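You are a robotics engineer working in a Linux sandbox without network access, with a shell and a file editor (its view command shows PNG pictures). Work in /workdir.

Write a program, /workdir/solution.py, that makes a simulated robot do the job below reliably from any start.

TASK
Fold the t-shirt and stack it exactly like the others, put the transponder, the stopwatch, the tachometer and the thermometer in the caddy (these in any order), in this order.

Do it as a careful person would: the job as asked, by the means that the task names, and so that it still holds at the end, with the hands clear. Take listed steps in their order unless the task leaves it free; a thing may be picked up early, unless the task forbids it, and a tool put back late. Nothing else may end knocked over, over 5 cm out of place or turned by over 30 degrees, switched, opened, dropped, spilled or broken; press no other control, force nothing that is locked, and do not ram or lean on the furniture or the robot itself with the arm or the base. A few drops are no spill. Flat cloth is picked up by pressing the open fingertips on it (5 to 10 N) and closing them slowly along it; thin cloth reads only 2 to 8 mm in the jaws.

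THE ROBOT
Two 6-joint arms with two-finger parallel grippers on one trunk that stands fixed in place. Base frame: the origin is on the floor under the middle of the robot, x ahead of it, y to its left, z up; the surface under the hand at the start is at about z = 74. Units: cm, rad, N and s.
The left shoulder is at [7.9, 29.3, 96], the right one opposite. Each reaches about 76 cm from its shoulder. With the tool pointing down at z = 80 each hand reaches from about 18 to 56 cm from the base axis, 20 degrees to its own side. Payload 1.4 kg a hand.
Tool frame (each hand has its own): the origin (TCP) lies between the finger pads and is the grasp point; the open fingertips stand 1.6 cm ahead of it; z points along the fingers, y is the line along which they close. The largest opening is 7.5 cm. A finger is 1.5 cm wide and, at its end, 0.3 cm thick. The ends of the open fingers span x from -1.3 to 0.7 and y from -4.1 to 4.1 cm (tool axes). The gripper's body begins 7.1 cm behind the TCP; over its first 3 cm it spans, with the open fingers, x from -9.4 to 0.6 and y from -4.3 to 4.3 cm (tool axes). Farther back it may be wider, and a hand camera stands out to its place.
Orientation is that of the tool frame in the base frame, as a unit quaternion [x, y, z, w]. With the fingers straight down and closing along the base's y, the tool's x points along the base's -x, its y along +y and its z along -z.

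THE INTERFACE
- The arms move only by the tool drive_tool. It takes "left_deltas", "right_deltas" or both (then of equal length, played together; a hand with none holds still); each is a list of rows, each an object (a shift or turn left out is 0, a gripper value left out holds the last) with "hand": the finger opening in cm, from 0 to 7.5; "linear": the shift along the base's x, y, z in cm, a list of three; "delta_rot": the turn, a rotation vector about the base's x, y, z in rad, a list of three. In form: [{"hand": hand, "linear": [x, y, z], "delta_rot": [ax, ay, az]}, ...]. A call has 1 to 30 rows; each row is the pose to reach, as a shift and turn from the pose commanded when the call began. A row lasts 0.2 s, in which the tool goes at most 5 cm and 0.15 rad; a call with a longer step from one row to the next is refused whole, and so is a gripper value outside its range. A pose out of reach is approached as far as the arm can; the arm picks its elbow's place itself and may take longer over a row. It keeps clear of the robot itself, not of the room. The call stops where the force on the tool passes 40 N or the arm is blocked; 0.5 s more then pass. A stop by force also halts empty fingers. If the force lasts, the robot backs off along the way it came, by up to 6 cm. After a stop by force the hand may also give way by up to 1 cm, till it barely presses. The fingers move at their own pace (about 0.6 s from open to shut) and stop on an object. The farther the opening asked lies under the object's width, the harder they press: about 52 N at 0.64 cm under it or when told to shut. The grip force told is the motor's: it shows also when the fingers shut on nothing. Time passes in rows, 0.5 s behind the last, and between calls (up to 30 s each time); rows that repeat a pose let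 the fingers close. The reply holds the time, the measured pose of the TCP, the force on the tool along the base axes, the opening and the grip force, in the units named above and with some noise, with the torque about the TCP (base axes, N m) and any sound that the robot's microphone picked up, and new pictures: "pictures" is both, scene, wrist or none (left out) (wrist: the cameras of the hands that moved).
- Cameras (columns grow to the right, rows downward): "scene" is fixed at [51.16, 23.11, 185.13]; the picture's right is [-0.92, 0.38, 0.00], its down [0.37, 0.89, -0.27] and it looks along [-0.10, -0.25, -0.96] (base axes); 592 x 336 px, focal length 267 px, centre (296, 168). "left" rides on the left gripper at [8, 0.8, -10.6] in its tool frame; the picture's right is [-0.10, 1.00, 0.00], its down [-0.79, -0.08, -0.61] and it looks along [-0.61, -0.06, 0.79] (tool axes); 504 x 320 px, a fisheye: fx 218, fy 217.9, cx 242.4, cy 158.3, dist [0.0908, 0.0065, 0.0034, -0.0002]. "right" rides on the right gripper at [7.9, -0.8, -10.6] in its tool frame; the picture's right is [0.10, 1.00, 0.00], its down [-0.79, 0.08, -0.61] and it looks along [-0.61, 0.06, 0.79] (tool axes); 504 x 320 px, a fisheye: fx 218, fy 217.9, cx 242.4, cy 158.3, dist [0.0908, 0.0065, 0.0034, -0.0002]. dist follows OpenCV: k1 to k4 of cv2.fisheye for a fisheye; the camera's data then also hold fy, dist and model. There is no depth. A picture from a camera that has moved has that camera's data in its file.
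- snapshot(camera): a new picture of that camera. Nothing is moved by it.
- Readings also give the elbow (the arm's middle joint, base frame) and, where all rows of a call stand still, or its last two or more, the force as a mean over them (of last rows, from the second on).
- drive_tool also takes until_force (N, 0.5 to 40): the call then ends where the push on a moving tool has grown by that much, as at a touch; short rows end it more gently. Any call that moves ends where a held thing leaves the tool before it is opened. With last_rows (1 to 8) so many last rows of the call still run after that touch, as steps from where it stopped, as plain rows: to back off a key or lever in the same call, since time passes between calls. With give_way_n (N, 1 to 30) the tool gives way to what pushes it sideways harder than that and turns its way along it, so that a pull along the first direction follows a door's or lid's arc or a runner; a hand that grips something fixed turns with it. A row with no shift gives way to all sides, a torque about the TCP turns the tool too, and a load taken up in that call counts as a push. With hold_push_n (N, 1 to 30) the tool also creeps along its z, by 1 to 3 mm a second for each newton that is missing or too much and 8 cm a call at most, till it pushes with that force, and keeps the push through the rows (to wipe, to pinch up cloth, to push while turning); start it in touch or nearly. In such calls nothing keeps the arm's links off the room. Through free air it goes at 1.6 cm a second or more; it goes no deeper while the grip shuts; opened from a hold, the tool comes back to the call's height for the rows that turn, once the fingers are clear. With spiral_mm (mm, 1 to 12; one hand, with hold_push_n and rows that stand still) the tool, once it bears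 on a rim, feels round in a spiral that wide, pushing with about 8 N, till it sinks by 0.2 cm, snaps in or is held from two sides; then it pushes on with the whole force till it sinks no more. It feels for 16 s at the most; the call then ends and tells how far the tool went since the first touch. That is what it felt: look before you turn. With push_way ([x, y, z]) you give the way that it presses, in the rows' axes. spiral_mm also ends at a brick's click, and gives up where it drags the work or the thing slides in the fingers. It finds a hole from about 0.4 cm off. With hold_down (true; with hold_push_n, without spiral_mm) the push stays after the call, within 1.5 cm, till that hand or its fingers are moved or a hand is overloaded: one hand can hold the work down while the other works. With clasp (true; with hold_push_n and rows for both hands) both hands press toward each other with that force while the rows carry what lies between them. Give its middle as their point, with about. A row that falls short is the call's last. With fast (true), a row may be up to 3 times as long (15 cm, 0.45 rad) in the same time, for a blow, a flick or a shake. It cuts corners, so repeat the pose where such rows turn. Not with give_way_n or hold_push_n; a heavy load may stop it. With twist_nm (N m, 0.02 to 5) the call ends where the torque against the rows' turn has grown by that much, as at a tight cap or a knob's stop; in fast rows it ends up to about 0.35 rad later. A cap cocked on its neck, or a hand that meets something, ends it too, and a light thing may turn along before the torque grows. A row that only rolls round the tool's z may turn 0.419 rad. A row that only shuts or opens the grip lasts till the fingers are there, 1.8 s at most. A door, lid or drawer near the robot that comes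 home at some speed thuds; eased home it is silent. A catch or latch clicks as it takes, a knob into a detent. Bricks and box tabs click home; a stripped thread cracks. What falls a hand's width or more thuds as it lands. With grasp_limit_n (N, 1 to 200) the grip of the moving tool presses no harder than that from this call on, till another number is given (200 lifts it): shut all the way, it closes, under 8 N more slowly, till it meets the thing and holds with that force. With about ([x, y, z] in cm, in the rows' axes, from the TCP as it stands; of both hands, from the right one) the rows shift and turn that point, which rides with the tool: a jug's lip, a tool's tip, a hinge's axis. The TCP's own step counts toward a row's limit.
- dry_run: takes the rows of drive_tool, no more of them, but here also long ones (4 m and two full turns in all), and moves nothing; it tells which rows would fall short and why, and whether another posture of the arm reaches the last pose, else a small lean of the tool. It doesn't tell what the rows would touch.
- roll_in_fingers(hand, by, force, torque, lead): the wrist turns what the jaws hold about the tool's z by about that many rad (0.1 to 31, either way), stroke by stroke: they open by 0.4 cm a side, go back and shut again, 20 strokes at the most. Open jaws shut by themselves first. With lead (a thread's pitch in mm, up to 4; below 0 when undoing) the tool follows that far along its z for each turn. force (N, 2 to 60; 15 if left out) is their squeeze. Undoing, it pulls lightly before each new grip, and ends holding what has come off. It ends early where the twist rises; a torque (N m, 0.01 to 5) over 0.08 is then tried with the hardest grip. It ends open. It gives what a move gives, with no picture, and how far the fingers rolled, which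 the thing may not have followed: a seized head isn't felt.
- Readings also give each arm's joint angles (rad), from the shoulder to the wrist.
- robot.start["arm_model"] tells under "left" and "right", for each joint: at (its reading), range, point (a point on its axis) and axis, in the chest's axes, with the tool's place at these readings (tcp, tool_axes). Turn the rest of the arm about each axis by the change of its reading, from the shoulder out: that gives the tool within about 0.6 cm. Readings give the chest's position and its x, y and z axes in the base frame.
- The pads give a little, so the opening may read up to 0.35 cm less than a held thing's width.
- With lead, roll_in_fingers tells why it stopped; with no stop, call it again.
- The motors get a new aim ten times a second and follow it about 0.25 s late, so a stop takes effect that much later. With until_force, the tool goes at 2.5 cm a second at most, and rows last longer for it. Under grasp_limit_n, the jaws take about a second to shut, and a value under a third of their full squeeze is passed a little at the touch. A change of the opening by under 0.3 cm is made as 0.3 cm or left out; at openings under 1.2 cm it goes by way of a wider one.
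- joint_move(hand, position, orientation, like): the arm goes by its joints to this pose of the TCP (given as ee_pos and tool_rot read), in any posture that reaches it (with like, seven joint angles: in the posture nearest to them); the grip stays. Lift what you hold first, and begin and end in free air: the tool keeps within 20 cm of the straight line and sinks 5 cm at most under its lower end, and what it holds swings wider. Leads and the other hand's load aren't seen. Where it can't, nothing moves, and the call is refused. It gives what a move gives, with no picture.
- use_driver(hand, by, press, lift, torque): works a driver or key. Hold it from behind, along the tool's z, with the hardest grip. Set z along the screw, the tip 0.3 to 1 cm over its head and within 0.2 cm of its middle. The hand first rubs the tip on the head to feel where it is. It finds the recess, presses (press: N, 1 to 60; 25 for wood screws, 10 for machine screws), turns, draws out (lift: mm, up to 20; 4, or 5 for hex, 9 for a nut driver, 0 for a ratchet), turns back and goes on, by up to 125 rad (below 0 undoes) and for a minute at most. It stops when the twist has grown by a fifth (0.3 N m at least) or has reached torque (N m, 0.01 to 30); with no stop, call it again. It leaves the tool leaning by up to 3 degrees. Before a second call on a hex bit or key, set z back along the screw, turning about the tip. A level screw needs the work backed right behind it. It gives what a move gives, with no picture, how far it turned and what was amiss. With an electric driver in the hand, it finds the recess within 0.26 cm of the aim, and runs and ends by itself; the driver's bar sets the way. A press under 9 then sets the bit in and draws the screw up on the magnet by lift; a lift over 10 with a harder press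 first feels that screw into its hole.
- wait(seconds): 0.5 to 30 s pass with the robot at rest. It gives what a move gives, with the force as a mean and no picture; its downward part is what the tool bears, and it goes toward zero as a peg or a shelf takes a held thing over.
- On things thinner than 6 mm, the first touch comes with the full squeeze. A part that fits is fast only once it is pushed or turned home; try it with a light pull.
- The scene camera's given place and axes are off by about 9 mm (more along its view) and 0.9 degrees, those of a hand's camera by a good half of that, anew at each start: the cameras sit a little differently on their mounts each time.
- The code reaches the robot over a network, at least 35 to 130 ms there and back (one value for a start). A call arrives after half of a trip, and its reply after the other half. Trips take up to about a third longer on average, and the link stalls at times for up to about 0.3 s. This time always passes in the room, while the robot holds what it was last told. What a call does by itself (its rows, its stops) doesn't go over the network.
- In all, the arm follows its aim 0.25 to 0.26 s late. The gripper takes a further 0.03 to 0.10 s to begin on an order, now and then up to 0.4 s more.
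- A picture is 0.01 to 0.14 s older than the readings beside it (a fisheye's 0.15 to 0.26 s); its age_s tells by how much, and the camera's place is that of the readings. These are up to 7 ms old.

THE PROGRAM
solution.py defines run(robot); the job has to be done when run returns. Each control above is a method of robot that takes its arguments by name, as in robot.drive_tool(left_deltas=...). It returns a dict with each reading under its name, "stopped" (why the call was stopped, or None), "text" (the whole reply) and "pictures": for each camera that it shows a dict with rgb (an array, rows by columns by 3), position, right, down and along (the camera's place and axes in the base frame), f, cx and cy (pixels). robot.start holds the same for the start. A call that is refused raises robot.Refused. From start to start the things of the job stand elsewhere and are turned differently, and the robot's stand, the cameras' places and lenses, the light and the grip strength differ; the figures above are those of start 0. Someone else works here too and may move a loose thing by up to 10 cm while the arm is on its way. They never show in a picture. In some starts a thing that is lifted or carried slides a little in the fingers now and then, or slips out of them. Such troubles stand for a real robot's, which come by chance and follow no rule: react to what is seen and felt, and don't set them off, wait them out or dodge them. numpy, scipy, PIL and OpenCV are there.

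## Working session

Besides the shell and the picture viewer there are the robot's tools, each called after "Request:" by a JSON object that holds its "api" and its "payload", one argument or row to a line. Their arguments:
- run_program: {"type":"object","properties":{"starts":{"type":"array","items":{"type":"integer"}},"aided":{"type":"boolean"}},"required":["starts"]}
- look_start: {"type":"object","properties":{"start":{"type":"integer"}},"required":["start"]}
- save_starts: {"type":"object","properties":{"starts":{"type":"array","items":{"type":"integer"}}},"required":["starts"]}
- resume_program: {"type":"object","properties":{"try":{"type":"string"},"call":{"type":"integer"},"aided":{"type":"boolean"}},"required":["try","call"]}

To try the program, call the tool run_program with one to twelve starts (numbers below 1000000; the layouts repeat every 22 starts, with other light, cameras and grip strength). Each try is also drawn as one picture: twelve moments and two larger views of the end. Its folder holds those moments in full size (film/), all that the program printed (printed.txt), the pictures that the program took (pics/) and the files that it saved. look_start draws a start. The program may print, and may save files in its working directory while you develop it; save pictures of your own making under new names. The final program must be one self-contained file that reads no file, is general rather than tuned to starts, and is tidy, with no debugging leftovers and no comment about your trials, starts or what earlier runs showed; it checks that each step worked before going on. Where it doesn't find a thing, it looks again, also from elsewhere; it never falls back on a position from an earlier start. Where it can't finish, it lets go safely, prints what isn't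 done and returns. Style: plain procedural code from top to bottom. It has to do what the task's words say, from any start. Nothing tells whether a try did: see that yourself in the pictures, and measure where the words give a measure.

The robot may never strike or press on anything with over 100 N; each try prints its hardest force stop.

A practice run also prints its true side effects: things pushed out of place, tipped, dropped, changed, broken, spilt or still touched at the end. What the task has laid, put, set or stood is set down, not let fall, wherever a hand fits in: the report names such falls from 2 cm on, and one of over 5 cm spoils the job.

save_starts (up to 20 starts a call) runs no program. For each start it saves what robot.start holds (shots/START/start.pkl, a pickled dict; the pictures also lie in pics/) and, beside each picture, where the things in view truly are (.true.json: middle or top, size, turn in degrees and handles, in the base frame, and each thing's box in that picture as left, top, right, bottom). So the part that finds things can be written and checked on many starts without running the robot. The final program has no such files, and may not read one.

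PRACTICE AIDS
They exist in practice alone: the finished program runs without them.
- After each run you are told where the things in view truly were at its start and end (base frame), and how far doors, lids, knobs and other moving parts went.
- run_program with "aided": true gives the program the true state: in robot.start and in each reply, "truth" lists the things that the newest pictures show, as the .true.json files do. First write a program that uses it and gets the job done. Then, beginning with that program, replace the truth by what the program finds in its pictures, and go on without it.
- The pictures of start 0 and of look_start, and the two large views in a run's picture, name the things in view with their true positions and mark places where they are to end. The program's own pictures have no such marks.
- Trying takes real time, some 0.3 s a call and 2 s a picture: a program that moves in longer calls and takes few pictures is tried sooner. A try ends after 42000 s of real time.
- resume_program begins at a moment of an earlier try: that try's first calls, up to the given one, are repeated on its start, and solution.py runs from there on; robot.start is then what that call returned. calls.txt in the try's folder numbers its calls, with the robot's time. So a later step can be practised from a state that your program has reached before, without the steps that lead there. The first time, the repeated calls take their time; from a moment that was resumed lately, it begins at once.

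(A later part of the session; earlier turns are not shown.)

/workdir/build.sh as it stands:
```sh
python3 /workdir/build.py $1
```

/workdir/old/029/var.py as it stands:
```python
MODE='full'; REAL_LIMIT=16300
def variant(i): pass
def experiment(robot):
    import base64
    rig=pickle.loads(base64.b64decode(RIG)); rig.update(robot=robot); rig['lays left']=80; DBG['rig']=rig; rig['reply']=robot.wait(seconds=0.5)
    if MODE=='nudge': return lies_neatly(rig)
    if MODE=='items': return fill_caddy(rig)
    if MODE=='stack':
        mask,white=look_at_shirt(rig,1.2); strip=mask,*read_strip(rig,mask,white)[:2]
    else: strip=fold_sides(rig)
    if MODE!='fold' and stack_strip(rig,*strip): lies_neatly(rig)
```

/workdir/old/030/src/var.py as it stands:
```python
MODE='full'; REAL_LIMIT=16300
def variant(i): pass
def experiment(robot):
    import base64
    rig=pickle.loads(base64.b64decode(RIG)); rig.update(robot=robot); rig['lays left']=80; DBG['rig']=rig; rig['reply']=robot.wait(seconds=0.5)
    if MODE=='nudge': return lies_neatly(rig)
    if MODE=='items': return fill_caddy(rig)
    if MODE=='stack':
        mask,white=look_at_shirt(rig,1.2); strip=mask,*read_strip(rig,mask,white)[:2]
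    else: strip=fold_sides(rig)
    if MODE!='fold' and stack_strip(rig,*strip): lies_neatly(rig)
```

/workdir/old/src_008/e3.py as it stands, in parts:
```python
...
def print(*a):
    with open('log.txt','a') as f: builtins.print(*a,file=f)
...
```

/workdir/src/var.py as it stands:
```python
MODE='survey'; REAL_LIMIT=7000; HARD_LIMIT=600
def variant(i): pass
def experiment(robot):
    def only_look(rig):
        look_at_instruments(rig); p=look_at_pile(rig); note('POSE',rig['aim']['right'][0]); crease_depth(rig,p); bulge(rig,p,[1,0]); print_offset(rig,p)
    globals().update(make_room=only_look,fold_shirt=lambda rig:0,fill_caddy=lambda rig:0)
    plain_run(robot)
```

```bash
cd /workdir; for s in 108 117 123 14 18 10 32 15 19 119 2 28; do echo == $s $(cat runs/032_start$s/printed.txt); grep -E '^(BOX|ITEMS|POSE|CREASE|BULGE|PRINT|DRY)|!!' runs/032_start$s/log.txt | sed 's/pla\[4. 0. 0.\] //' | cut -c1-210 | awk '/^(POSE|CREASE|BULGE|PRINT)/{printf "%s | ",$0; next}{print}'; echo; done
```

```text
== 108
BOX bou[50. 69.  0.] tra[45.1 24.6  1. ] sto[68.4 36.7  0.9] tac[45.7 33.3  0.9] the[52.8 24.3  0.9] pil[ 28.7 -41.7  -0.1] cad[27.9 32.  -0. ] bas[ 61.5 -41.1   0.2] middle -3.7
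ITEMS sto[68.3 36.8  2. ] tac[45.8 33.3  2.5] the[52.8 24.3  0.8] tra[45.1 24.6  1. ] cad[27.9 32.  -0. ]
POSE [ 22. -42. 101.] | CREASE 0.16 | BULGE [1, 0] [-1.2 10.7] | PRINT [-1.6 -1.8  1. ] | 
== 117
BOX bou[50.  79.1  0. ] tra[42.3 33.1  0.8] sto[51.8 47.8  0.9] tac[49.3 37.4  0.2] the[55.2 29.3  1.4] pil[ 29.  -32.5  -0. ] cad[29.  42.1 -0. ] bas[ 62.8 -30.8   0.2] middle 6.0
ITEMS sto[51.8 47.8  3.1] tac[49.3 37.4  0.2] the[55.2 29.3  3. ] tra[42.3 33.1  2.4] cad[29.  42.1 -0. ]
POSE [ 22. -42. 101.] | CREASE 0.19 | BULGE [1, 0] [-0.9 11. ] | PRINT [-1.9 -1.8  0.5] | 
== 123
BOX bou[50. 69.  0.] tra[41.9 24.2  1.5] sto[52.1 37.5  1.4] tac[66.  27.7  0. ] the[47.8 23.9  0.6] pil[ 30.  -40.3   0.1] cad[27.7 32.  -0. ] bas[ 62.7 -39.1   0. ] middle -3.0
ITEMS sto[52.3 37.4  1.1] tac[65.9 27.7  3.1] the[47.8 23.9  2.1] tra[41.9 24.2  1.5] cad[27.8 32.  -0. ]
POSE [ 21. -14. 103.] | CREASE 0.18 | BULGE [1, 0] [-0.4 11.5] | PRINT [-0.7 -1.2  1.7] | 
== 14
BOX bou[50.  69.4  0. ] tra[56.  19.5  0.9] sto[47.6 43.   0.1] tac[51.3 33.7  1.6] the[61.5 24.1  1.4] pil[ 29.4 -42.4  -0. ] cad[27.2 32.4 -0. ] bas[ 60.1 -40.5   1.6] middle -3.8
ITEMS sto[47.7 43.   3.1] tac[51.3 33.6  1.6] the[61.5 24.2  1.6] tra[56.  19.6  2.5] cad[27.2 32.4 -0. ]
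POSE [ 22. -42. 101.] | CREASE 0.16 | BULGE [1, 0] [-1.  10.8] | PRINT [-1.7 -2.1  1. ] | 
== 18
BOX bou[50.  79.2  0. ] tra[46.  36.   0.1] sto[46.9 50.3  1.5] tac[63.2 39.7  0.7] the[62.8 31.9  1.1] pil[ 29.  -27.1  -0. ] cad[28.6 42.2 -0. ] bas[ 59.9 -34.9   1.6] middle 8.7
ITEMS sto[46.9 50.2  1.8] tac[63.1 39.7  0.7] the[62.8 31.9  1.1] tra[46.  36.   1.5] cad[28.6 42.2 -0. ]
POSE [ 22. -42. 101.] | CREASE 0.21 | BULGE [1, 0] [-0.9 11. ] | PRINT [-1.2 -1.7  1.7] | 
== 10
BOX bou[50.  84.1  0. ] tra[42.9 40.9  1.5] sto[43.9 50.9  0.5] tac[66.3 47.7  0.8] the[51.8 36.6  0.3] pil[ 30.1 -21.    0.1] cad[27.9 47.1 -0. ] bas[ 62.  -28.4   0.2] middle 14.2
ITEMS sto[43.8 50.9  0.8] tac[66.3 47.7  2.3] the[51.8 36.6  1.8] tra[42.9 40.9  3.1] cad[27.9 47.2 -0. ]
POSE [ 21. -14. 103.] | CREASE 0.18 | BULGE [1, 0] [-0. 12.] | PRINT [-1.  -0.9 -1. ] | 
== 32
BOX bou[50.  83.6  0. ] tra[43.1 40.6  1.5] sto[43.8 50.4  0.3] tac[66.2 47.3  0.7] the[51.8 36.3  0.2] pil[ 30.  -21.    0.1] cad[28.2 46.6  0. ] bas[ 64.1 -28.2   0.2] middle 14.0
ITEMS sto[43.8 50.4  0.8] tac[66.2 47.2  2.3] the[51.8 36.3  1.8] tra[43.1 40.6  3.1] cad[28.2 46.6  0. ]
POSE [ 22. -42. 101.] | CREASE 0.2 | BULGE [1, 0] [-0.7 11.2] | PRINT [-1.  -1.7  0. ] | 
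== 15
BOX bou[50.  73.9  0. ] tra[42.5 29.   0.4] sto[47.8 44.8  0.5] tac[58.3 39.2  0. ] the[49.8 28.5  0.9] pil[ 29.9 -38.1  -0. ] cad[28.4 36.9  0. ] bas[ 61.7 -35.7   1.4] middle 0.5
ITEMS sto[47.8 44.8  1.6] tac[58.3 39.2  0. ] the[49.8 28.4  0.9] tra[42.5 29.   0.4] cad[28.5 36.8 -0. ]
POSE [ 22. -42. 101.] | CREASE 0.16 | BULGE [1, 0] [-0.8 11.1] | PRINT [-2.1 -1.6  0.2] | 
== 19
BOX bou[50.  79.1  0. ] tra[47.6 34.8  1.3] sto[43.3 43.2  0.1] tac[56.2 48.3  1.1] the[58.4 35.   0.5] pil[ 29.2 -32.8  -0. ] cad[28.2 42.1 -0. ] bas[ 62.6 -33.    1.3] middle 5.8
ITEMS sto[43.3 43.2  2.9] tac[56.2 48.2  1.1] the[58.3 35.   0.5] tra[47.6 34.8  1.3] cad[28.2 42.1 -0. ]
POSE [ 22. -42. 101.] | CREASE 0.18 | BULGE [1, 0] [-0.6 11.2] | PRINT [-1.3 -1.6  0.4] | 
== 119
BOX bou[50.  79.3  0. ] tra[48.3 36.2  0.3] sto[43.8 45.9  1.5] the[62.7 34.3  0.5] tac[44.5 54.   0.6] pil[ 30.3 -33.2  -0. ] cad[28.5 42.3 -0. ] bas[ 61.9 -34.6   1.5] middle 5.7
ITEMS sto[43.5 45.9  2.9] tac[44.3 54.1  2.1] the[62.7 34.3  0.4] tra[48.2 36.3  1.9] cad[28.5 42.3 -0. ]
POSE [ 22. -42. 101.] | CREASE 0.18 | BULGE [1, 0] [-0.8 11.1] | PRINT [-1.8 -1.8  1.5] | 
== 2
BOX bou[50.  73.7  0. ] tra[43.2 30.3  1.3] sto[43.7 40.4  1.3] tac[52.7 38.8  1.5] the[61.4 29.8  0.7] pil[ 29.7 -37.4  -0. ] bas[ 62.8 -37.9   0.1] cad[28.  36.7 -0. ] middle 0.8
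ITEMS sto[43.7 40.2  1.3] tac[52.7 38.8  1.5] the[61.4 29.8  2.3] tra[43.2 30.2  1.3] cad[28.  36.7 -0. ]
POSE [ 21. -14. 103.] | CREASE 0.18 | BULGE [1, 0] [-0.8 11.2] | PRINT [-0.6 -1.5  0.6] | 
== 28
BOX bou[50.  75.4  0. ] tra[44.  29.4  0.4] sto[54.9 34.7  0.3] tac[63.  33.2  0.2] the[52.8 27.   0.7] pil[ 31.5 -37.3  -0.1] bas[ 65.2 -37.4   1.5] cad[28.4 38.4 -0. ] middle 1.7
ITEMS sto[54.7 34.7  3.1] tac[62.7 32.9  0.2] the[52.7 26.9  0.7] tra[44.1 29.4  0.4] cad[28.4 38.4 -0. ]
POSE [ 21. -14. 103.] | CREASE 0.17 | BULGE [1, 0] [-0.7 11.2] | PRINT [-0.6 -1.6  0.8] | 
```

```bash
cd /workdir; sed -i "1s/.*/MODE='full'; REAL_LIMIT=6850; HARD_LIMIT=7750/" src/var.py; sh build.sh; head -1 src/var.py; python - <<'E'
a=open('/workdir/old/031/solution_final.py').read(); b=open('/workdir/solution.py').read(); print(b.startswith(a))
E
```

```text
MODE='full'; REAL_LIMIT=6850; HARD_LIMIT=7750
True
```

Request:
{"api": "run_program", "payload": {
  "starts": [128,129,130,131,132,133,134,135,136,137,138,139]
}}

```text
start 128: the program ran to its end; ended at 1132 s after 707 calls; force stops 0; side effects: none; picture: runs/033_start128/film.png
truly, at the start (base frame, cm): orange club t-shirt middle [42.1, 5.5, 77.5], its own corners (two of the hem, then the upper outer ends) [[50.2, 5.0, 74.2], [42.6, 3.2, 74.1], [40.4, 15.3, 74.1], [48.2, -1.8, 74.3]], the middle of its top edge [33.0, 10.8, 74.1], 17% lying open; transponder middle [45.7, 36.2, 74.8], turned 90.0 degrees; race caddy top [28.2, 41.7, 74.4], turned -90.0 degrees; stopwatch middle [46.4, 50.7, 74.8], turned 16.0 degrees; tachometer middle [63.7, 41.1, 74.9], turned -45.0 degrees; thermometer middle [62.3, 32.1, 74.9], turned 152.0 degrees; caddy middle [28.2, 41.7, 75.7], turned -90.0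 degrees; folded club t-shirt middle [29.9, -27.5, 77.1], turned -87.0 degrees; folded club t-shirt middle [29.9, -28.1, 75.0], turned -89.0 degrees
truly, at the end (base frame, cm): orange club t-shirt middle [46.1, 9.5, 74.6], its own corners (two of the hem, then the upper outer ends) [[26.1, -10.7, 75.3], [48.5, -11.7, 74.2], [68.2, 10.3, 74.1], [25.8, 25.8, 75.2]], the middle of its top edge [52.1, 29.3, 74.2], 86% lying open; transponder middle [31.6, 38.0, 75.2], turned 89.0 degrees; race caddy top [28.1, 41.8, 74.4], turned -90.0 degrees; stopwatch middle [25.0, 38.4, 75.2], turned 9.0 degrees; tachometer middle [25.2, 45.0, 75.3], turned 0.0 degrees; thermometer middle [31.6, 43.9, 75.3], turned 180.0 degrees; folded club t-shirt middle [29.9, -27.5, 77.1], turned -87.0 degrees; folded club t-shirt middle [29.9, -28.1, 75.0], turned -89.0 degrees; caddy middle [28.1, 41.8, 75.7], turned -90.0 degrees
truly, parts that move: bit case lid turns from 0 (shut) to 180 (open) degrees: 180 at the start, 180 to 180 on the way, 180 at the end
Not done: time

start 129: the program ran to its end; ended at 599 s after 408 calls; force stops 0; side effects: none; picture: runs/033_start129/film.png
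truly, at the start (base frame, cm): orange club t-shirt middle [42.1, 5.5, 77.5], its own corners (two of the hem, then the upper outer ends) [[50.2, 5.0, 74.2], [42.6, 3.2, 74.1], [40.4, 15.3, 74.1], [48.2, -1.8, 74.3]], the middle of its top edge [33.0, 10.8, 74.1], 17% lying open; transponder middle [47.6, 34.8, 74.8], turned 74.0 degrees; race caddy top [28.2, 41.7, 74.4], turned -90.0 degrees; stopwatch middle [43.3, 43.0, 74.8], turned -100.0 degrees; tachometer middle [55.9, 48.2, 74.9], turned 155.0 degrees; thermometer middle [58.5, 35.2, 74.9], turned -58.0 degrees; caddy middle [28.2, 41.7, 75.7], turned -90.0 degrees; folded club t-shirt middle [30.1, -32.8, 77.1], turned -89.0 degrees; folded club t-shirt middle [29.9, -33.6, 75.0], turned -91.0 degrees
truly, at the end (base frame, cm): orange club t-shirt middle [28.7, -31.4, 79.9], its own corners (two of the hem, then the upper outer ends) [[38.5, -29.9, 78.9], [35.5, -39.9, 78.5], [32.1, -31.6, 79.7], [34.5, -30.3, 80.0]], the middle of its top edge [40.6, -30.8, 78.6], 27% lying open; transponder middle [32.3, 38.0, 75.2], turned 90.0 degrees; race caddy top [28.9, 41.7, 74.4], turned -91.0 degrees; stopwatch middle [26.5, 38.1, 75.2], turned 3.0 degrees; tachometer middle [25.4, 44.1, 75.3], turned 180.0 degrees; thermometer middle [32.1, 44.8, 75.3], turned 0.0 degrees; folded club t-shirt middle [30.1, -32.8, 77.1], turned -89.0 degrees; folded club t-shirt middle [29.9, -33.6, 75.0], turned -91.0 degrees; caddy middle [28.9, 41.7, 75.7], turned -91.0 degrees
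truly, parts that move: bit case lid turns from 0 (shut) to 180 (open) degrees: 180 at the start, 180 to 180 on the way, 180 at the end

start 130: the program ran to its end; ended at 435 s after 318 calls; force stops 0; side effects: none; picture: runs/033_start130/film.png
truly, at the start (base frame, cm): orange club t-shirt middle [44.0, -4.7, 77.7], its own corners (two of the hem, then the upper outer ends) [[45.2, -11.5, 74.2], [42.2, -7.1, 74.2], [43.0, 6.3, 74.1], [50.3, -6.1, 74.5]], the middle of its top edge [44.7, -1.3, 79.8], 16% lying open; transponder middle [44.9, 24.9, 74.8], turned -119.0 degrees; race caddy top [28.2, 31.7, 74.4], turned -90.0 degrees; stopwatch middle [68.3, 37.4, 74.8], turned 25.0 degrees; tachometer middle [44.5, 34.4, 74.9], turned 54.0 degrees; thermometer middle [53.0, 24.9, 74.9], turned -45.0 degrees; caddy middle [28.2, 31.7, 75.7], turned -90.0 degrees; folded club t-shirt middle [29.3, -42.6, 77.1], turned -90.0 degrees; folded club t-shirt middle [29.0, -43.5, 75.0], turned -93.0 degrees
truly, at the end (base frame, cm): orange club t-shirt middle [28.8, -41.6, 80.0], its own corners (two of the hem, then the upper outer ends) [[38.9, -36.1, 78.6], [34.1, -48.8, 79.4], [35.7, -43.0, 79.3], [33.2, -39.9, 78.7]], the middle of its top edge [40.8, -38.2, 78.4], 27% lying open; transponder middle [30.9, 28.4, 75.2], turned -91.0 degrees; race caddy top [28.2, 31.7, 74.4], turned -90.0 degrees; stopwatch middle [24.9, 28.0, 75.2], turned -177.0 degrees; tachometer middle [24.8, 34.5, 75.3], turned 179.0 degrees; thermometer middle [31.4, 35.2, 75.3], turned 1.0 degrees; caddy middle [28.2, 31.7, 75.7], turned -90.0 degrees; folded club t-shirt middle [29.3, -42.6, 77.1], turned -90.0 degrees; folded club t-shirt middle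 [29.0, -43.5, 75.0], turned -93.0 degrees
truly, parts that move: bit case lid turns from 0 (shut) to 180 (open) degrees: 180 at the start, 180 to 180 on the way, 180 at the end

start 131: the program ran to its end; ended at 1106 s after 723 calls; force stops 0; side effects: none; picture: runs/033_start131/film.png
truly, at the start (base frame, cm): orange club t-shirt middle [43.9, -2.5, 77.5], its own corners (two of the hem, then the upper outer ends) [[35.8, -2.1, 74.2], [43.4, -0.2, 74.1], [45.6, -12.3, 74.1], [37.8, 4.8, 74.3]], the middle of its top edge [53.0, -7.8, 74.1], 17% lying open; transponder middle [48.0, 25.8, 74.8], turned -82.0 degrees; race caddy top [28.2, 31.7, 74.4], turned -90.0 degrees; stopwatch middle [56.1, 42.5, 74.8], turned 132.0 degrees; tachometer middle [50.1, 33.9, 74.9], turned 12.0 degrees; thermometer middle [68.3, 23.1, 74.9], turned 106.0 degrees; caddy middle [28.2, 31.7, 75.7], turned -90.0 degrees; folded club t-shirt middle [30.7, -40.3, 77.1], turned -86.0 degrees; folded club t-shirt middle [30.8, -40.9, 75.0], turned -89.0 degrees
truly, at the end (base frame, cm): orange club t-shirt middle [46.1, 0.9, 74.4], its own corners (two of the hem, then the upper outer ends) [[36.5, -27.4, 74.2], [68.1, -19.4, 74.7], [68.2, 18.5, 75.2], [31.4, 10.0, 74.2]], the middle of its top edge [40.6, 21.4, 74.2], 92% lying open; transponder middle [31.3, 29.3, 75.2], turned 89.0 degrees; race caddy top [28.2, 31.7, 74.4], turned -90.0 degrees; stopwatch middle [25.1, 29.2, 75.2], turned 2.0 degrees; tachometer middle [25.0, 35.1, 75.3], turned 178.0 degrees; thermometer middle [31.0, 35.2, 75.3], turned 179.0 degrees; caddy middle [28.2, 31.7, 75.7], turned -90.0 degrees; folded club t-shirt middle [30.7, -40.3, 77.1], turned -86.0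 degrees; folded club t-shirt middle [30.8, -40.9, 75.0], turned -89.0 degrees
truly, parts that move: bit case lid turns from 0 (shut) to 180 (open) degrees: 180 at the start, 180 to 180 on the way, 180 at the end
Not done: time

start 132: the program ran to its end; ended at 1014 s after 687 calls; force stops 0; side effects: none; picture: runs/033_start132/film.png
truly, at the start (base frame, cm): orange club t-shirt middle [44.0, 0.3, 77.7], its own corners (two of the hem, then the upper outer ends) [[45.2, -6.5, 74.2], [42.2, -2.1, 74.2], [43.0, 11.3, 74.1], [50.3, -1.1, 74.5]], the middle of its top edge [44.7, 3.7, 79.8], 16% lying open; transponder middle [40.1, 29.0, 74.8], turned -88.0 degrees; race caddy top [28.2, 36.7, 74.4], turned -90.0 degrees; stopwatch middle [51.9, 40.1, 74.8], turned 148.0 degrees; tachometer middle [40.3, 39.9, 74.9], turned 169.0 degrees; thermometer middle [63.9, 26.0, 74.9], turned -144.0 degrees; caddy middle [28.2, 36.7, 75.7], turned -90.0 degrees; folded club t-shirt middle [30.4, -32.9, 77.1], turned -83.0 degrees; folded club t-shirt middle [30.7, -33.3, 75.0], turned -85.0 degrees
truly, at the end (base frame, cm): orange club t-shirt middle [40.2, 8.8, 75.1], its own corners (two of the hem, then the upper outer ends) [[28.0, -18.1, 76.8], [50.5, -1.5, 74.1], [36.6, 29.8, 78.0], [55.0, 7.1, 74.1]], the middle of its top edge [37.6, 24.4, 76.3], 47% lying open; transponder middle [31.5, 33.7, 75.2], turned -88.0 degrees; race caddy top [27.7, 36.9, 74.4], turned -90.0 degrees; stopwatch middle [25.2, 32.8, 75.2], turned 180.0 degrees; tachometer middle [24.5, 39.7, 75.3], turned -179.0 degrees; thermometer middle [30.5, 41.2, 75.3], turned 2.0 degrees; folded club t-shirt middle [30.4, -32.9, 77.1], turned -83.0 degrees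; folded club t-shirt middle [30.7, -33.3, 75.0], turned -85.0 degrees; caddy middle [27.7, 36.9, 75.7], turned -90.0 degrees
truly, parts that move: bit case lid turns from 0 (shut) to 180 (open) degrees: 180 at the start, 180 to 180 on the way, 180 at the end
Not done: time

start 133: the program ran to its end; ended at 918 s after 589 calls; force stops 1, the hardest at 40 N; side effects: none; picture: runs/033_start133/film.png
truly, at the start (base frame, cm): orange club t-shirt middle [42.1, -4.5, 77.5], its own corners (two of the hem, then the upper outer ends) [[50.2, -5.0, 74.2], [42.6, -6.8, 74.1], [40.4, 5.3, 74.1], [48.2, -11.8, 74.3]], the middle of its top edge [33.0, 0.8, 74.1], 17% lying open; transponder middle [51.3, 25.2, 74.8], turned -5.0 degrees; race caddy top [28.2, 31.7, 74.4], turned -90.0 degrees; stopwatch middle [44.9, 30.3, 74.8], turned 82.0 degrees; tachometer middle [53.6, 36.7, 74.9], turned -153.0 degrees; thermometer middle [60.6, 24.1, 74.9], turned 121.0 degrees; caddy middle [28.2, 31.7, 75.7], turned -90.0 degrees; folded club t-shirt middle [28.9, -39.5, 77.1], turned -89.0 degrees; folded club t-shirt middle [28.7, -40.3, 75.0], turned -92.0 degrees
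truly, at the end (base frame, cm): orange club t-shirt middle [29.1, -38.8, 79.7], its own corners (two of the hem, then the upper outer ends) [[39.6, -33.3, 78.3], [38.9, -45.4, 79.4], [35.5, -39.8, 80.1], [31.6, -39.4, 79.0]], the middle of its top edge [41.1, -37.2, 78.0], 28% lying open; transponder middle [31.4, 28.2, 75.2], turned 87.0 degrees; race caddy top [28.3, 31.8, 74.4], turned -90.0 degrees; stopwatch middle [25.4, 28.6, 75.2], turned -180.0 degrees; tachometer middle [25.2, 35.5, 75.3], turned -2.0 degrees; thermometer middle [31.7, 34.2, 75.3], turned 178.0 degrees; caddy middle [28.3, 31.8, 75.7], turned -90.0 degrees; folded club t-shirt middle [28.9, -39.5, 77.1], turned -89.0 degrees; folded club t-shirt middle [28.7, -40.3, 75.0], turned -92.0 degrees
truly, parts that move: bit case lid turns from 0 (shut) to 180 (open) degrees: 180 at the start, 180 to 180 on the way, 180 at the end

start 134: the program ran to its end; ended at 378 s after 287 calls; force stops 0; side effects: none; picture: runs/033_start134/film.png
truly, at the start (base frame, cm): orange club t-shirt middle [43.9, 2.5, 77.5], its own corners (two of the hem, then the upper outer ends) [[35.8, 2.9, 74.2], [43.4, 4.8, 74.1], [45.6, -7.3, 74.1], [37.8, 9.8, 74.3]], the middle of its top edge [53.0, -2.8, 74.1], 17% lying open; transponder middle [43.2, 30.4, 74.8], turned -109.0 degrees; race caddy top [28.2, 36.7, 74.4], turned -90.0 degrees; stopwatch middle [44.0, 40.7, 74.8], turned -36.0 degrees; tachometer middle [52.8, 39.0, 74.9], turned -1.0 degrees; thermometer middle [61.3, 30.1, 74.9], turned 45.0 degrees; caddy middle [28.2, 36.7, 75.7], turned -90.0 degrees; folded club t-shirt middle [29.7, -37.7, 77.1], turned -92.0 degrees; folded club t-shirt middle [29.4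, -38.7, 75.0], turned -94.0 degrees
truly, at the end (base frame, cm): orange club t-shirt middle [29.9, -37.2, 79.7], its own corners (two of the hem, then the upper outer ends) [[41.1, -33.1, 79.7], [36.7, -45.0, 78.4], [38.8, -41.0, 78.7], [33.6, -38.1, 79.4]], the middle of its top edge [42.3, -36.5, 79.3], 28% lying open; transponder middle [32.2, 32.6, 75.2], turned -89.0 degrees; race caddy top [28.4, 36.6, 74.4], turned -90.0 degrees; stopwatch middle [25.7, 33.2, 75.2], turned 1.0 degrees; tachometer middle [25.5, 40.2, 75.3], turned 1.0 degrees; thermometer middle [31.7, 38.5, 75.3], turned -180.0 degrees; folded club t-shirt middle [29.7, -37.6, 77.1], turned -92.0 degrees; caddy middle [28.4, 36.6, 75.7], turned -90.0 degrees; folded club t-shirt middle [29.4, -38.7, 75.0], turned -94.0 degrees
truly, parts that move: bit case lid turns from 0 (shut) to 180 (open) degrees: 180 at the start, 180 to 180 on the way, 180 at the end

start 135: the program ran to its end; ended at 1153 s after 735 calls; force stops 0; side effects: none; picture: runs/033_start135/film.png
truly, at the start (base frame, cm): orange club t-shirt middle [44.0, 5.3, 77.7], its own corners (two of the hem, then the upper outer ends) [[45.2, -1.5, 74.2], [42.2, 3.0, 74.2], [43.0, 16.3, 74.1], [50.3, 3.9, 74.5]], the middle of its top edge [44.7, 8.7, 79.8], 16% lying open; transponder middle [44.0, 33.5, 74.8], turned -105.0 degrees; race caddy top [28.2, 41.7, 74.4], turned -90.0 degrees; stopwatch middle [55.4, 50.1, 74.8], turned -87.0 degrees; tachometer middle [51.2, 43.2, 74.9], turned 72.0 degrees; thermometer middle [59.4, 32.2, 74.9], turned -13.0 degrees; caddy middle [28.2, 41.7, 75.7], turned -90.0 degrees; folded club t-shirt middle [30.1, -32.8, 77.1], turned -89.0 degrees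; folded club t-shirt middle [29.9, -33.6, 75.0], turned -91.0 degrees
truly, at the end (base frame, cm): orange club t-shirt middle [43.7, 9.1, 75.0], its own corners (two of the hem, then the upper outer ends) [[40.9, -15.4, 75.5], [52.0, -9.3, 74.2], [65.9, 23.6, 74.1], [26.5, 21.9, 74.6]], the middle of its top edge [40.2, 23.9, 74.2], 70% lying open; transponder middle [32.1, 37.8, 75.2], turned -91.0 degrees; race caddy top [28.2, 41.7, 74.4], turned -90.0 degrees; stopwatch middle [25.5, 38.7, 75.2], turned 24.0 degrees; tachometer middle [25.1, 45.2, 75.3], turned -180.0 degrees; thermometer middle [31.6, 43.9, 75.3], turned -180.0 degrees; folded club t-shirt middle [30.1, -32.9, 77.1], turned -89.0 degrees; folded club t-shirt middle [29.9, -33.6, 75.0], turned -91.0 degrees; caddy middle [28.2, 41.7, 75.7], turned -90.0 degrees
truly, parts that move: bit case lid turns from 0 (shut) to 180 (open) degrees: 180 at the start, 180 to 180 on the way, 180 at the end
Not done: time

start 136: the program ran to its end; ended at 1121 s after 710 calls; force stops 0; side effects: none; picture: runs/033_start136/film.png
truly, at the start (base frame, cm): orange club t-shirt middle [44.0, -4.7, 77.7], its own corners (two of the hem, then the upper outer ends) [[45.2, -11.5, 74.2], [42.2, -7.0, 74.2], [43.0, 6.3, 74.1], [50.3, -6.1, 74.5]], the middle of its top edge [44.7, -1.3, 79.8], 16% lying open; transponder middle [64.3, 21.9, 74.8], turned -147.0 degrees; race caddy top [28.2, 31.7, 74.4], turned -90.0 degrees; stopwatch middle [55.0, 39.6, 74.8], turned -80.0 degrees; tachometer middle [42.2, 31.2, 74.9], turned -6.0 degrees; thermometer middle [48.8, 25.7, 74.9], turned -32.0 degrees; caddy middle [28.2, 31.7, 75.7], turned -90.0 degrees; folded club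 t-shirt middle [30.1, -42.8, 77.1], turned -89.0 degrees; folded club t-shirt middle [29.9, -43.6, 75.0], turned -91.0 degrees
truly, at the end (base frame, cm): orange club t-shirt middle [43.9, -6.6, 74.7], its own corners (two of the hem, then the upper outer ends) [[34.1, 9.8, 76.3], [33.3, -21.3, 75.5], [51.2, -22.2, 74.1], [55.6, 13.3, 74.3]], the middle of its top edge [64.0, -6.6, 74.2], 72% lying open; transponder middle [31.9, 27.9, 75.2], turned -91.0 degrees; race caddy top [28.0, 32.2, 74.4], turned -90.0 degrees; stopwatch middle [25.4, 28.7, 75.2], turned -2.0 degrees; tachometer middle [25.1, 35.3, 75.3], turned -1.0 degrees; thermometer middle [31.5, 34.8, 75.3], turned -1.0 degrees; caddy middle [28.0, 32.2, 75.7], turned -90.0 degrees; folded club t-shirt middle [30.1, -42.8, 77.1], turned -89.0 degrees; folded club t-shirt middle [29.9, -43.6, 75.0], turned -91.0 degrees
truly, parts that move: bit case lid turns from 0 (shut) to 180 (open) degrees: 180 at the start, 180 to 180 on the way, 180 at the end
Not done: time

start 137: the program ran to its end; ended at 698 s after 473 calls; force stops 0; side effects: none; picture: runs/033_start137/film.png
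truly, at the start (base frame, cm): orange club t-shirt middle [47.0, 7.7, 77.7], its own corners (two of the hem, then the upper outer ends) [[45.8, 14.5, 74.2], [48.8, 10.0, 74.2], [48.0, -3.3, 74.1], [40.7, 9.1, 74.5]], the middle of its top edge [46.3, 4.3, 79.8], 17% lying open; transponder middle [46.2, 33.2, 74.8], turned -71.0 degrees; race caddy top [33.2, 41.7, 74.4], turned -90.0 degrees; stopwatch middle [59.9, 41.8, 74.8], turned 97.0 degrees; tachometer middle [47.4, 55.3, 74.9], turned 98.0 degrees; thermometer middle [57.7, 32.3, 74.9], turned -62.0 degrees; caddy middle [33.2, 41.7, 75.7], turned -90.0 degrees; folded club t-shirt middle [37.8, -32.0, 77.1], turned -87.0 degrees; folded club t-shirt middle [37.7, -32.6, 75.0], turned -90.0 degrees
truly, at the end (base frame, cm): orange club t-shirt middle [36.0, -32.0, 79.9], its own corners (two of the hem, then the upper outer ends) [[46.5, -25.7, 79.3], [45.3, -39.9, 79.7], [40.6, -33.3, 79.9], [37.9, -34.4, 78.8]], the middle of its top edge [48.4, -30.5, 78.3], 27% lying open; transponder middle [37.1, 37.9, 75.2], turned 91.0 degrees; race caddy top [33.3, 41.7, 74.4], turned -90.0 degrees; stopwatch middle [30.5, 38.2, 75.2], turned 176.0 degrees; tachometer middle [30.2, 44.7, 75.3], turned -179.0 degrees; thermometer middle [36.8, 44.9, 75.3], turned 0.0 degrees; folded club t-shirt middle [37.8, -32.0, 77.1], turned -87.0 degrees; folded club t-shirt middle [37.7, -32.6, 75.0], turned -90.0 degrees; caddy middle [33.3, 41.7, 75.7], turned -90.0 degrees
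truly, parts that move: bit case lid turns from 0 (shut) to 180 (open) degrees: 180 at the start, 180 to 180 on the way, 180 at the end

start 138: the program ran to its end; ended at 553 s after 406 calls; force stops 0; side effects: none; picture: runs/033_start138/film.png
truly, at the start (base frame, cm): orange club t-shirt middle [44.0, 0.3, 77.7], its own corners (two of the hem, then the upper outer ends) [[45.2, -6.5, 74.2], [42.2, -2.0, 74.2], [43.0, 11.3, 74.1], [50.3, -1.1, 74.5]], the middle of its top edge [44.7, 3.7, 79.8], 16% lying open; transponder middle [43.3, 28.9, 74.8], turned 20.0 degrees; race caddy top [28.2, 36.7, 74.4], turned -90.0 degrees; stopwatch middle [53.9, 34.3, 74.8], turned 107.0 degrees; tachometer middle [62.2, 32.8, 74.9], turned -78.0 degrees; thermometer middle [51.7, 26.2, 74.9], turned 130.0 degrees; caddy middle [28.2, 36.7, 75.7], turned -90.0 degrees; folded club t-shirt middle [32.0, -37.2, 77.1], turned -94.0 degrees; folded club t-shirt middle [31.7, -38.4, 75.0], turned -96.0 degrees
truly, at the end (base frame, cm): orange club t-shirt middle [31.8, -36.9, 79.7], its own corners (two of the hem, then the upper outer ends) [[42.7, -36.5, 78.7], [37.7, -47.2, 79.4], [37.9, -39.4, 79.7], [39.5, -37.1, 79.7]], the middle of its top edge [43.6, -37.4, 78.4], 29% lying open; transponder middle [31.0, 33.1, 75.2], turned 88.0 degrees; race caddy top [28.2, 36.7, 74.4], turned -90.0 degrees; stopwatch middle [25.0, 33.7, 75.2], turned -179.0 degrees; tachometer middle [24.4, 40.7, 75.3], turned 1.0 degrees; thermometer middle [31.2, 39.2, 75.3], turned -180.0 degrees; folded club t-shirt middle [32.0, -37.2, 77.1], turned -94.0 degrees; caddy middle [28.2, 36.7, 75.7], turned -90.0 degrees; folded club t-shirt middle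 [31.7, -38.4, 75.0], turned -96.0 degrees
truly, parts that move: bit case lid turns from 0 (shut) to 180 (open) degrees: 180 at the start, 180 to 180 on the way, 180 at the end

start 139: the program ran to its end; ended at 1066 s after 664 calls; force stops 0; side effects: none; picture: runs/033_start139/film.png
truly, at the start (base frame, cm): orange club t-shirt middle [44.0, 5.3, 77.7], its own corners (two of the hem, then the upper outer ends) [[45.2, -1.5, 74.2], [42.2, 3.0, 74.2], [43.0, 16.3, 74.1], [50.3, 3.9, 74.5]], the middle of its top edge [44.7, 8.7, 79.8], 16% lying open; transponder middle [41.6, 33.4, 74.8], turned -40.0 degrees; race caddy top [28.2, 41.7, 74.4], turned -90.0 degrees; stopwatch middle [50.6, 48.0, 74.8], turned 93.0 degrees; tachometer middle [49.7, 37.9, 74.9], turned -80.0 degrees; thermometer middle [53.9, 29.7, 74.9], turned 82.0 degrees; caddy middle [28.2, 41.7, 75.7], turned -90.0 degrees; folded club t-shirt middle [30.0, -32.2, 77.1], turned -88.0 degrees; folded club t-shirt middle [29.7, -33.0, 75.0], turned -91.0 degrees
truly, at the end (base frame, cm): orange club t-shirt middle [34.2, 11.6, 75.3], its own corners (two of the hem, then the upper outer ends) [[24.2, -18.2, 74.7], [45.0, 6.7, 75.0], [43.9, 19.3, 74.6], [43.5, 17.8, 74.8]], the middle of its top edge [26.8, 29.0, 74.3], 37% lying open; transponder middle [31.9, 37.4, 75.2], turned 90.0 degrees; race caddy top [28.7, 41.7, 74.4], turned -89.0 degrees; stopwatch middle [25.7, 38.0, 75.2], turned -177.0 degrees; tachometer middle [25.2, 44.9, 75.3], turned 0.0 degrees; thermometer middle [31.7, 43.6, 75.3], turned 180.0 degrees; folded club t-shirt middle [30.0, -32.2, 77.1], turned -88.0 degrees; folded club t-shirt middle [29.7, -33.0, 75.0],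 turned -91.0 degrees; caddy middle [28.7, 41.7, 75.7], turned -89.0 degrees
truly, parts that move: bit case lid turns from 0 (shut) to 180 (open) degrees: 180 at the start, 180 to 180 on the way, 180 at the end
Not done: time
```

```bash
cd /workdir; sh build.sh final; cmp solution.py old/031/solution_final.py && echo tidy in place; for s in 128 129 130 131 132 133 134 135 136 137 138 139; do f=runs/033_start$s/log.txt; echo "== $s lays $(grep -c '^LOOK' $f) strips $(grep -c '^STRIP' $f) ok $(grep -c '^STRIP True' $f) $(grep '^#' $f | tail -1 | cut -c1-26)"; grep -E '^(STACKED|JUTS|CREASE|PRINT|END|BULGE \[1, 0\])' $f | cut -c1-40 | tr '\n' '|' | sed 's/STACKED/\n  STACKED/g'; echo; done
```

```text
tidy in place
== 128 lays 26 strips 4 ok 1 #409 t=1131.8 real=6981 ov

  STACKED True|JUTS [0.1 1.2 0.6]|BULGE [1, 0] [ 0.8 12.7]|CREASE 0.2|PRINT [ 1.2  0.1 -6. ]|END False None|
== 129 lays 10 strips 2 ok 2 #243 t=598.6 real=4137 ove

  STACKED True|JUTS [0.9 0.9 0.1]|BULGE [1, 0] [ 0.9 12.8]|CREASE 0.27|PRINT [ 1.9 -2.2  5.4]|END False None|
  STACKED True|JUTS [1.1 0.2 0.6]|BULGE [1, 0] [-0.2 11.7]|CREASE 0.18|PRINT [-0.6 -0.3  0.8]|END True None|
== 130 lays 6 strips 1 ok 1 #191 t=435.1 real=2602 ove

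  STACKED True|JUTS [ 0.2  0.3 -0.3]|BULGE [1, 0] [-0.  11.7]|CREASE 0.2|PRINT [-0.9 -0.3 -0.2]|END True None|
== 131 lays 23 strips 3 ok 2 #422 t=1105.7 real=7057 ov

  STACKED True|JUTS [-0.1 -0.2 -0.1]|BULGE [1, 0] [-0.8 11. ]|CREASE 0.13|PRINT [inf inf inf]|END False None|
  STACKED True|JUTS [0.2 0.1 0.2]|BULGE [1, 0] [-0.8 11. ]|CREASE 0.15|PRINT [ 0.3 -2.2  4.7]|END False None|
== 132 lays 24 strips 3 ok 0 #400 t=1013.6 real=7035 ov

== 133 lays 20 strips 2 ok 2 #344 t=918.2 real=5998 ove

  STACKED True|JUTS [ 0.3  1.  -0.7]|BULGE [1, 0] [ 1.8 13.6]|CREASE 0.15|PRINT [ 0.5  1.4 12.1]|END False None|
  STACKED True|JUTS [ 1.   0.3 -0.6]|BULGE [1, 0] [ 1.  12.9]|CREASE 0.19|PRINT [-0.   0.5  6.7]|END True None|
== 134 lays 5 strips 1 ok 1 #174 t=378.2 real=2203 ove

  STACKED True|JUTS [ 1.   0.9 -0.5]|BULGE [1, 0] [ 0.5 12.3]|CREASE 0.16|PRINT [-1.3  0.2  1.5]|END True None|
== 135 lays 32 strips 2 ok 0 #424 t=1153.3 real=7027 ov

== 136 lays 20 strips 3 ok 3 #419 t=1120.5 real=7159 ov

  STACKED True|JUTS [ 1.3  0.2 -0. ]|BULGE [1, 0] [ 0.1 12. ]|CREASE 0.17|PRINT [-0.9  0.7  6.4]|END False None|
  STACKED True|JUTS [ 1.3  0.9 -0.4]|BULGE [1, 0] [ 0.9 12.7]|CREASE 0.28|PRINT [-2.3 -0.7  3.5]|END False None|
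  STACKED True|JUTS [0.9 0.6 0.2]|BULGE [1, 0] [ 0.3 12.2]|CREASE 0.33|PRINT [-0.8  0.3  5.8]|END False None|
== 137 lays 14 strips 1 ok 1 #280 t=698.0 real=4255 ove

  STACKED True|JUTS [-0.7  1.1  1. ]|BULGE [1, 0] [-0.1 11.7]|CREASE 0.19|PRINT [-0.2 -1.3 -2.9]|END True None|
== 138 lays 9 strips 1 ok 1 #244 t=553.2 real=3739 ove

  STACKED True|JUTS [ 0.8  1.3 -0.4]|BULGE [1, 0] [ 0.7 12.6]|CREASE 0.13|PRINT [-0.3  0.6 -0.5]|END True None|
== 139 lays 22 strips 4 ok 2 #387 t=1066.3 real=7117 ov

  STACKED True|JUTS [ 0.3  1.3 -0.7]|BULGE [1, 0] [ 0.9 12.7]|CREASE 0.13|PRINT [1.8 1.3 0.5]|END False None|
  STACKED True|JUTS [ 0.8  0.9 -1.1]|BULGE [1, 0] [-0.1 11.8]|CREASE 0.12|PRINT [1.1 0.7 7.2]|END False None|
```

```bash
cd /workdir; export OMP_NUM_THREADS=1; timeout 60 python fin.py 033 129 130 133; timeout 60 python fin.py 033 134 137 138; for s in 128 129 130 131 132 133 134 135 136 137 138 139; do grep '!!' runs/033_start$s/log.txt | sed -E 's/ [LR]\[[^!]*!!/ !!/' | cut -c1-200 | sed "s/^/$s /"; done | head -50
```

```text
131 #265 t=736.8 real=5730 stack_strip/let_go !! ["right hand out of reach, approached as far as the arm can: row 1 (row 1: the arm can't take that pose from this posture; short by 0.0 cm and 0.052 rad)"]
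133 #79 t=139.2 real=742 fold_sides/pinch !! ['stopped in row 2 (left hand): the force on the tool passed its limit at 40 N (the readings are from after the stop); the commanded pose is now the measured o
133 #266 t=751.7 real=5471 stack_strip/pinch_middle/pinch !! ['stopped in row 6 (right hand): the held thing left the tool; the commanded pose is now the measured one']
135 #194 t=540.3 real=4150 fold_sides/pinch !! ['stopped in row 21 (right hand): the arm was blocked (hand on something outside); the commanded pose is now the measured one']
135 #198 t=551.2 real=4179 fold_sides/pinch !! ['stopped in row 21 (right hand): the arm was blocked (hand on something outside); the commanded pose is now the measured one']
135 #202 t=561.8 real=4207 fold_sides/pinch !! ['stopped in row 21 (right hand): the arm was blocked (hand on something outside); the commanded pose is now the measured one']
135 #206 t=573.2 real=4238 fold_sides/pinch !! ['stopped in row 24 (right hand): the arm was blocked (hand on something outside); the commanded pose is now the measured one']
135 #392 t=1089.3 real=6980 fill_caddy/set_down !! ['stopped in row 11 (left hand): the held thing left the tool; the commanded pose is now the measured one']
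138 #95 t=184.1 real=1556 fold_sides/lay_anew/glide !! ['stopped in row 30 (left hand): the arm was blocked; the commanded pose is now the measured one']
```

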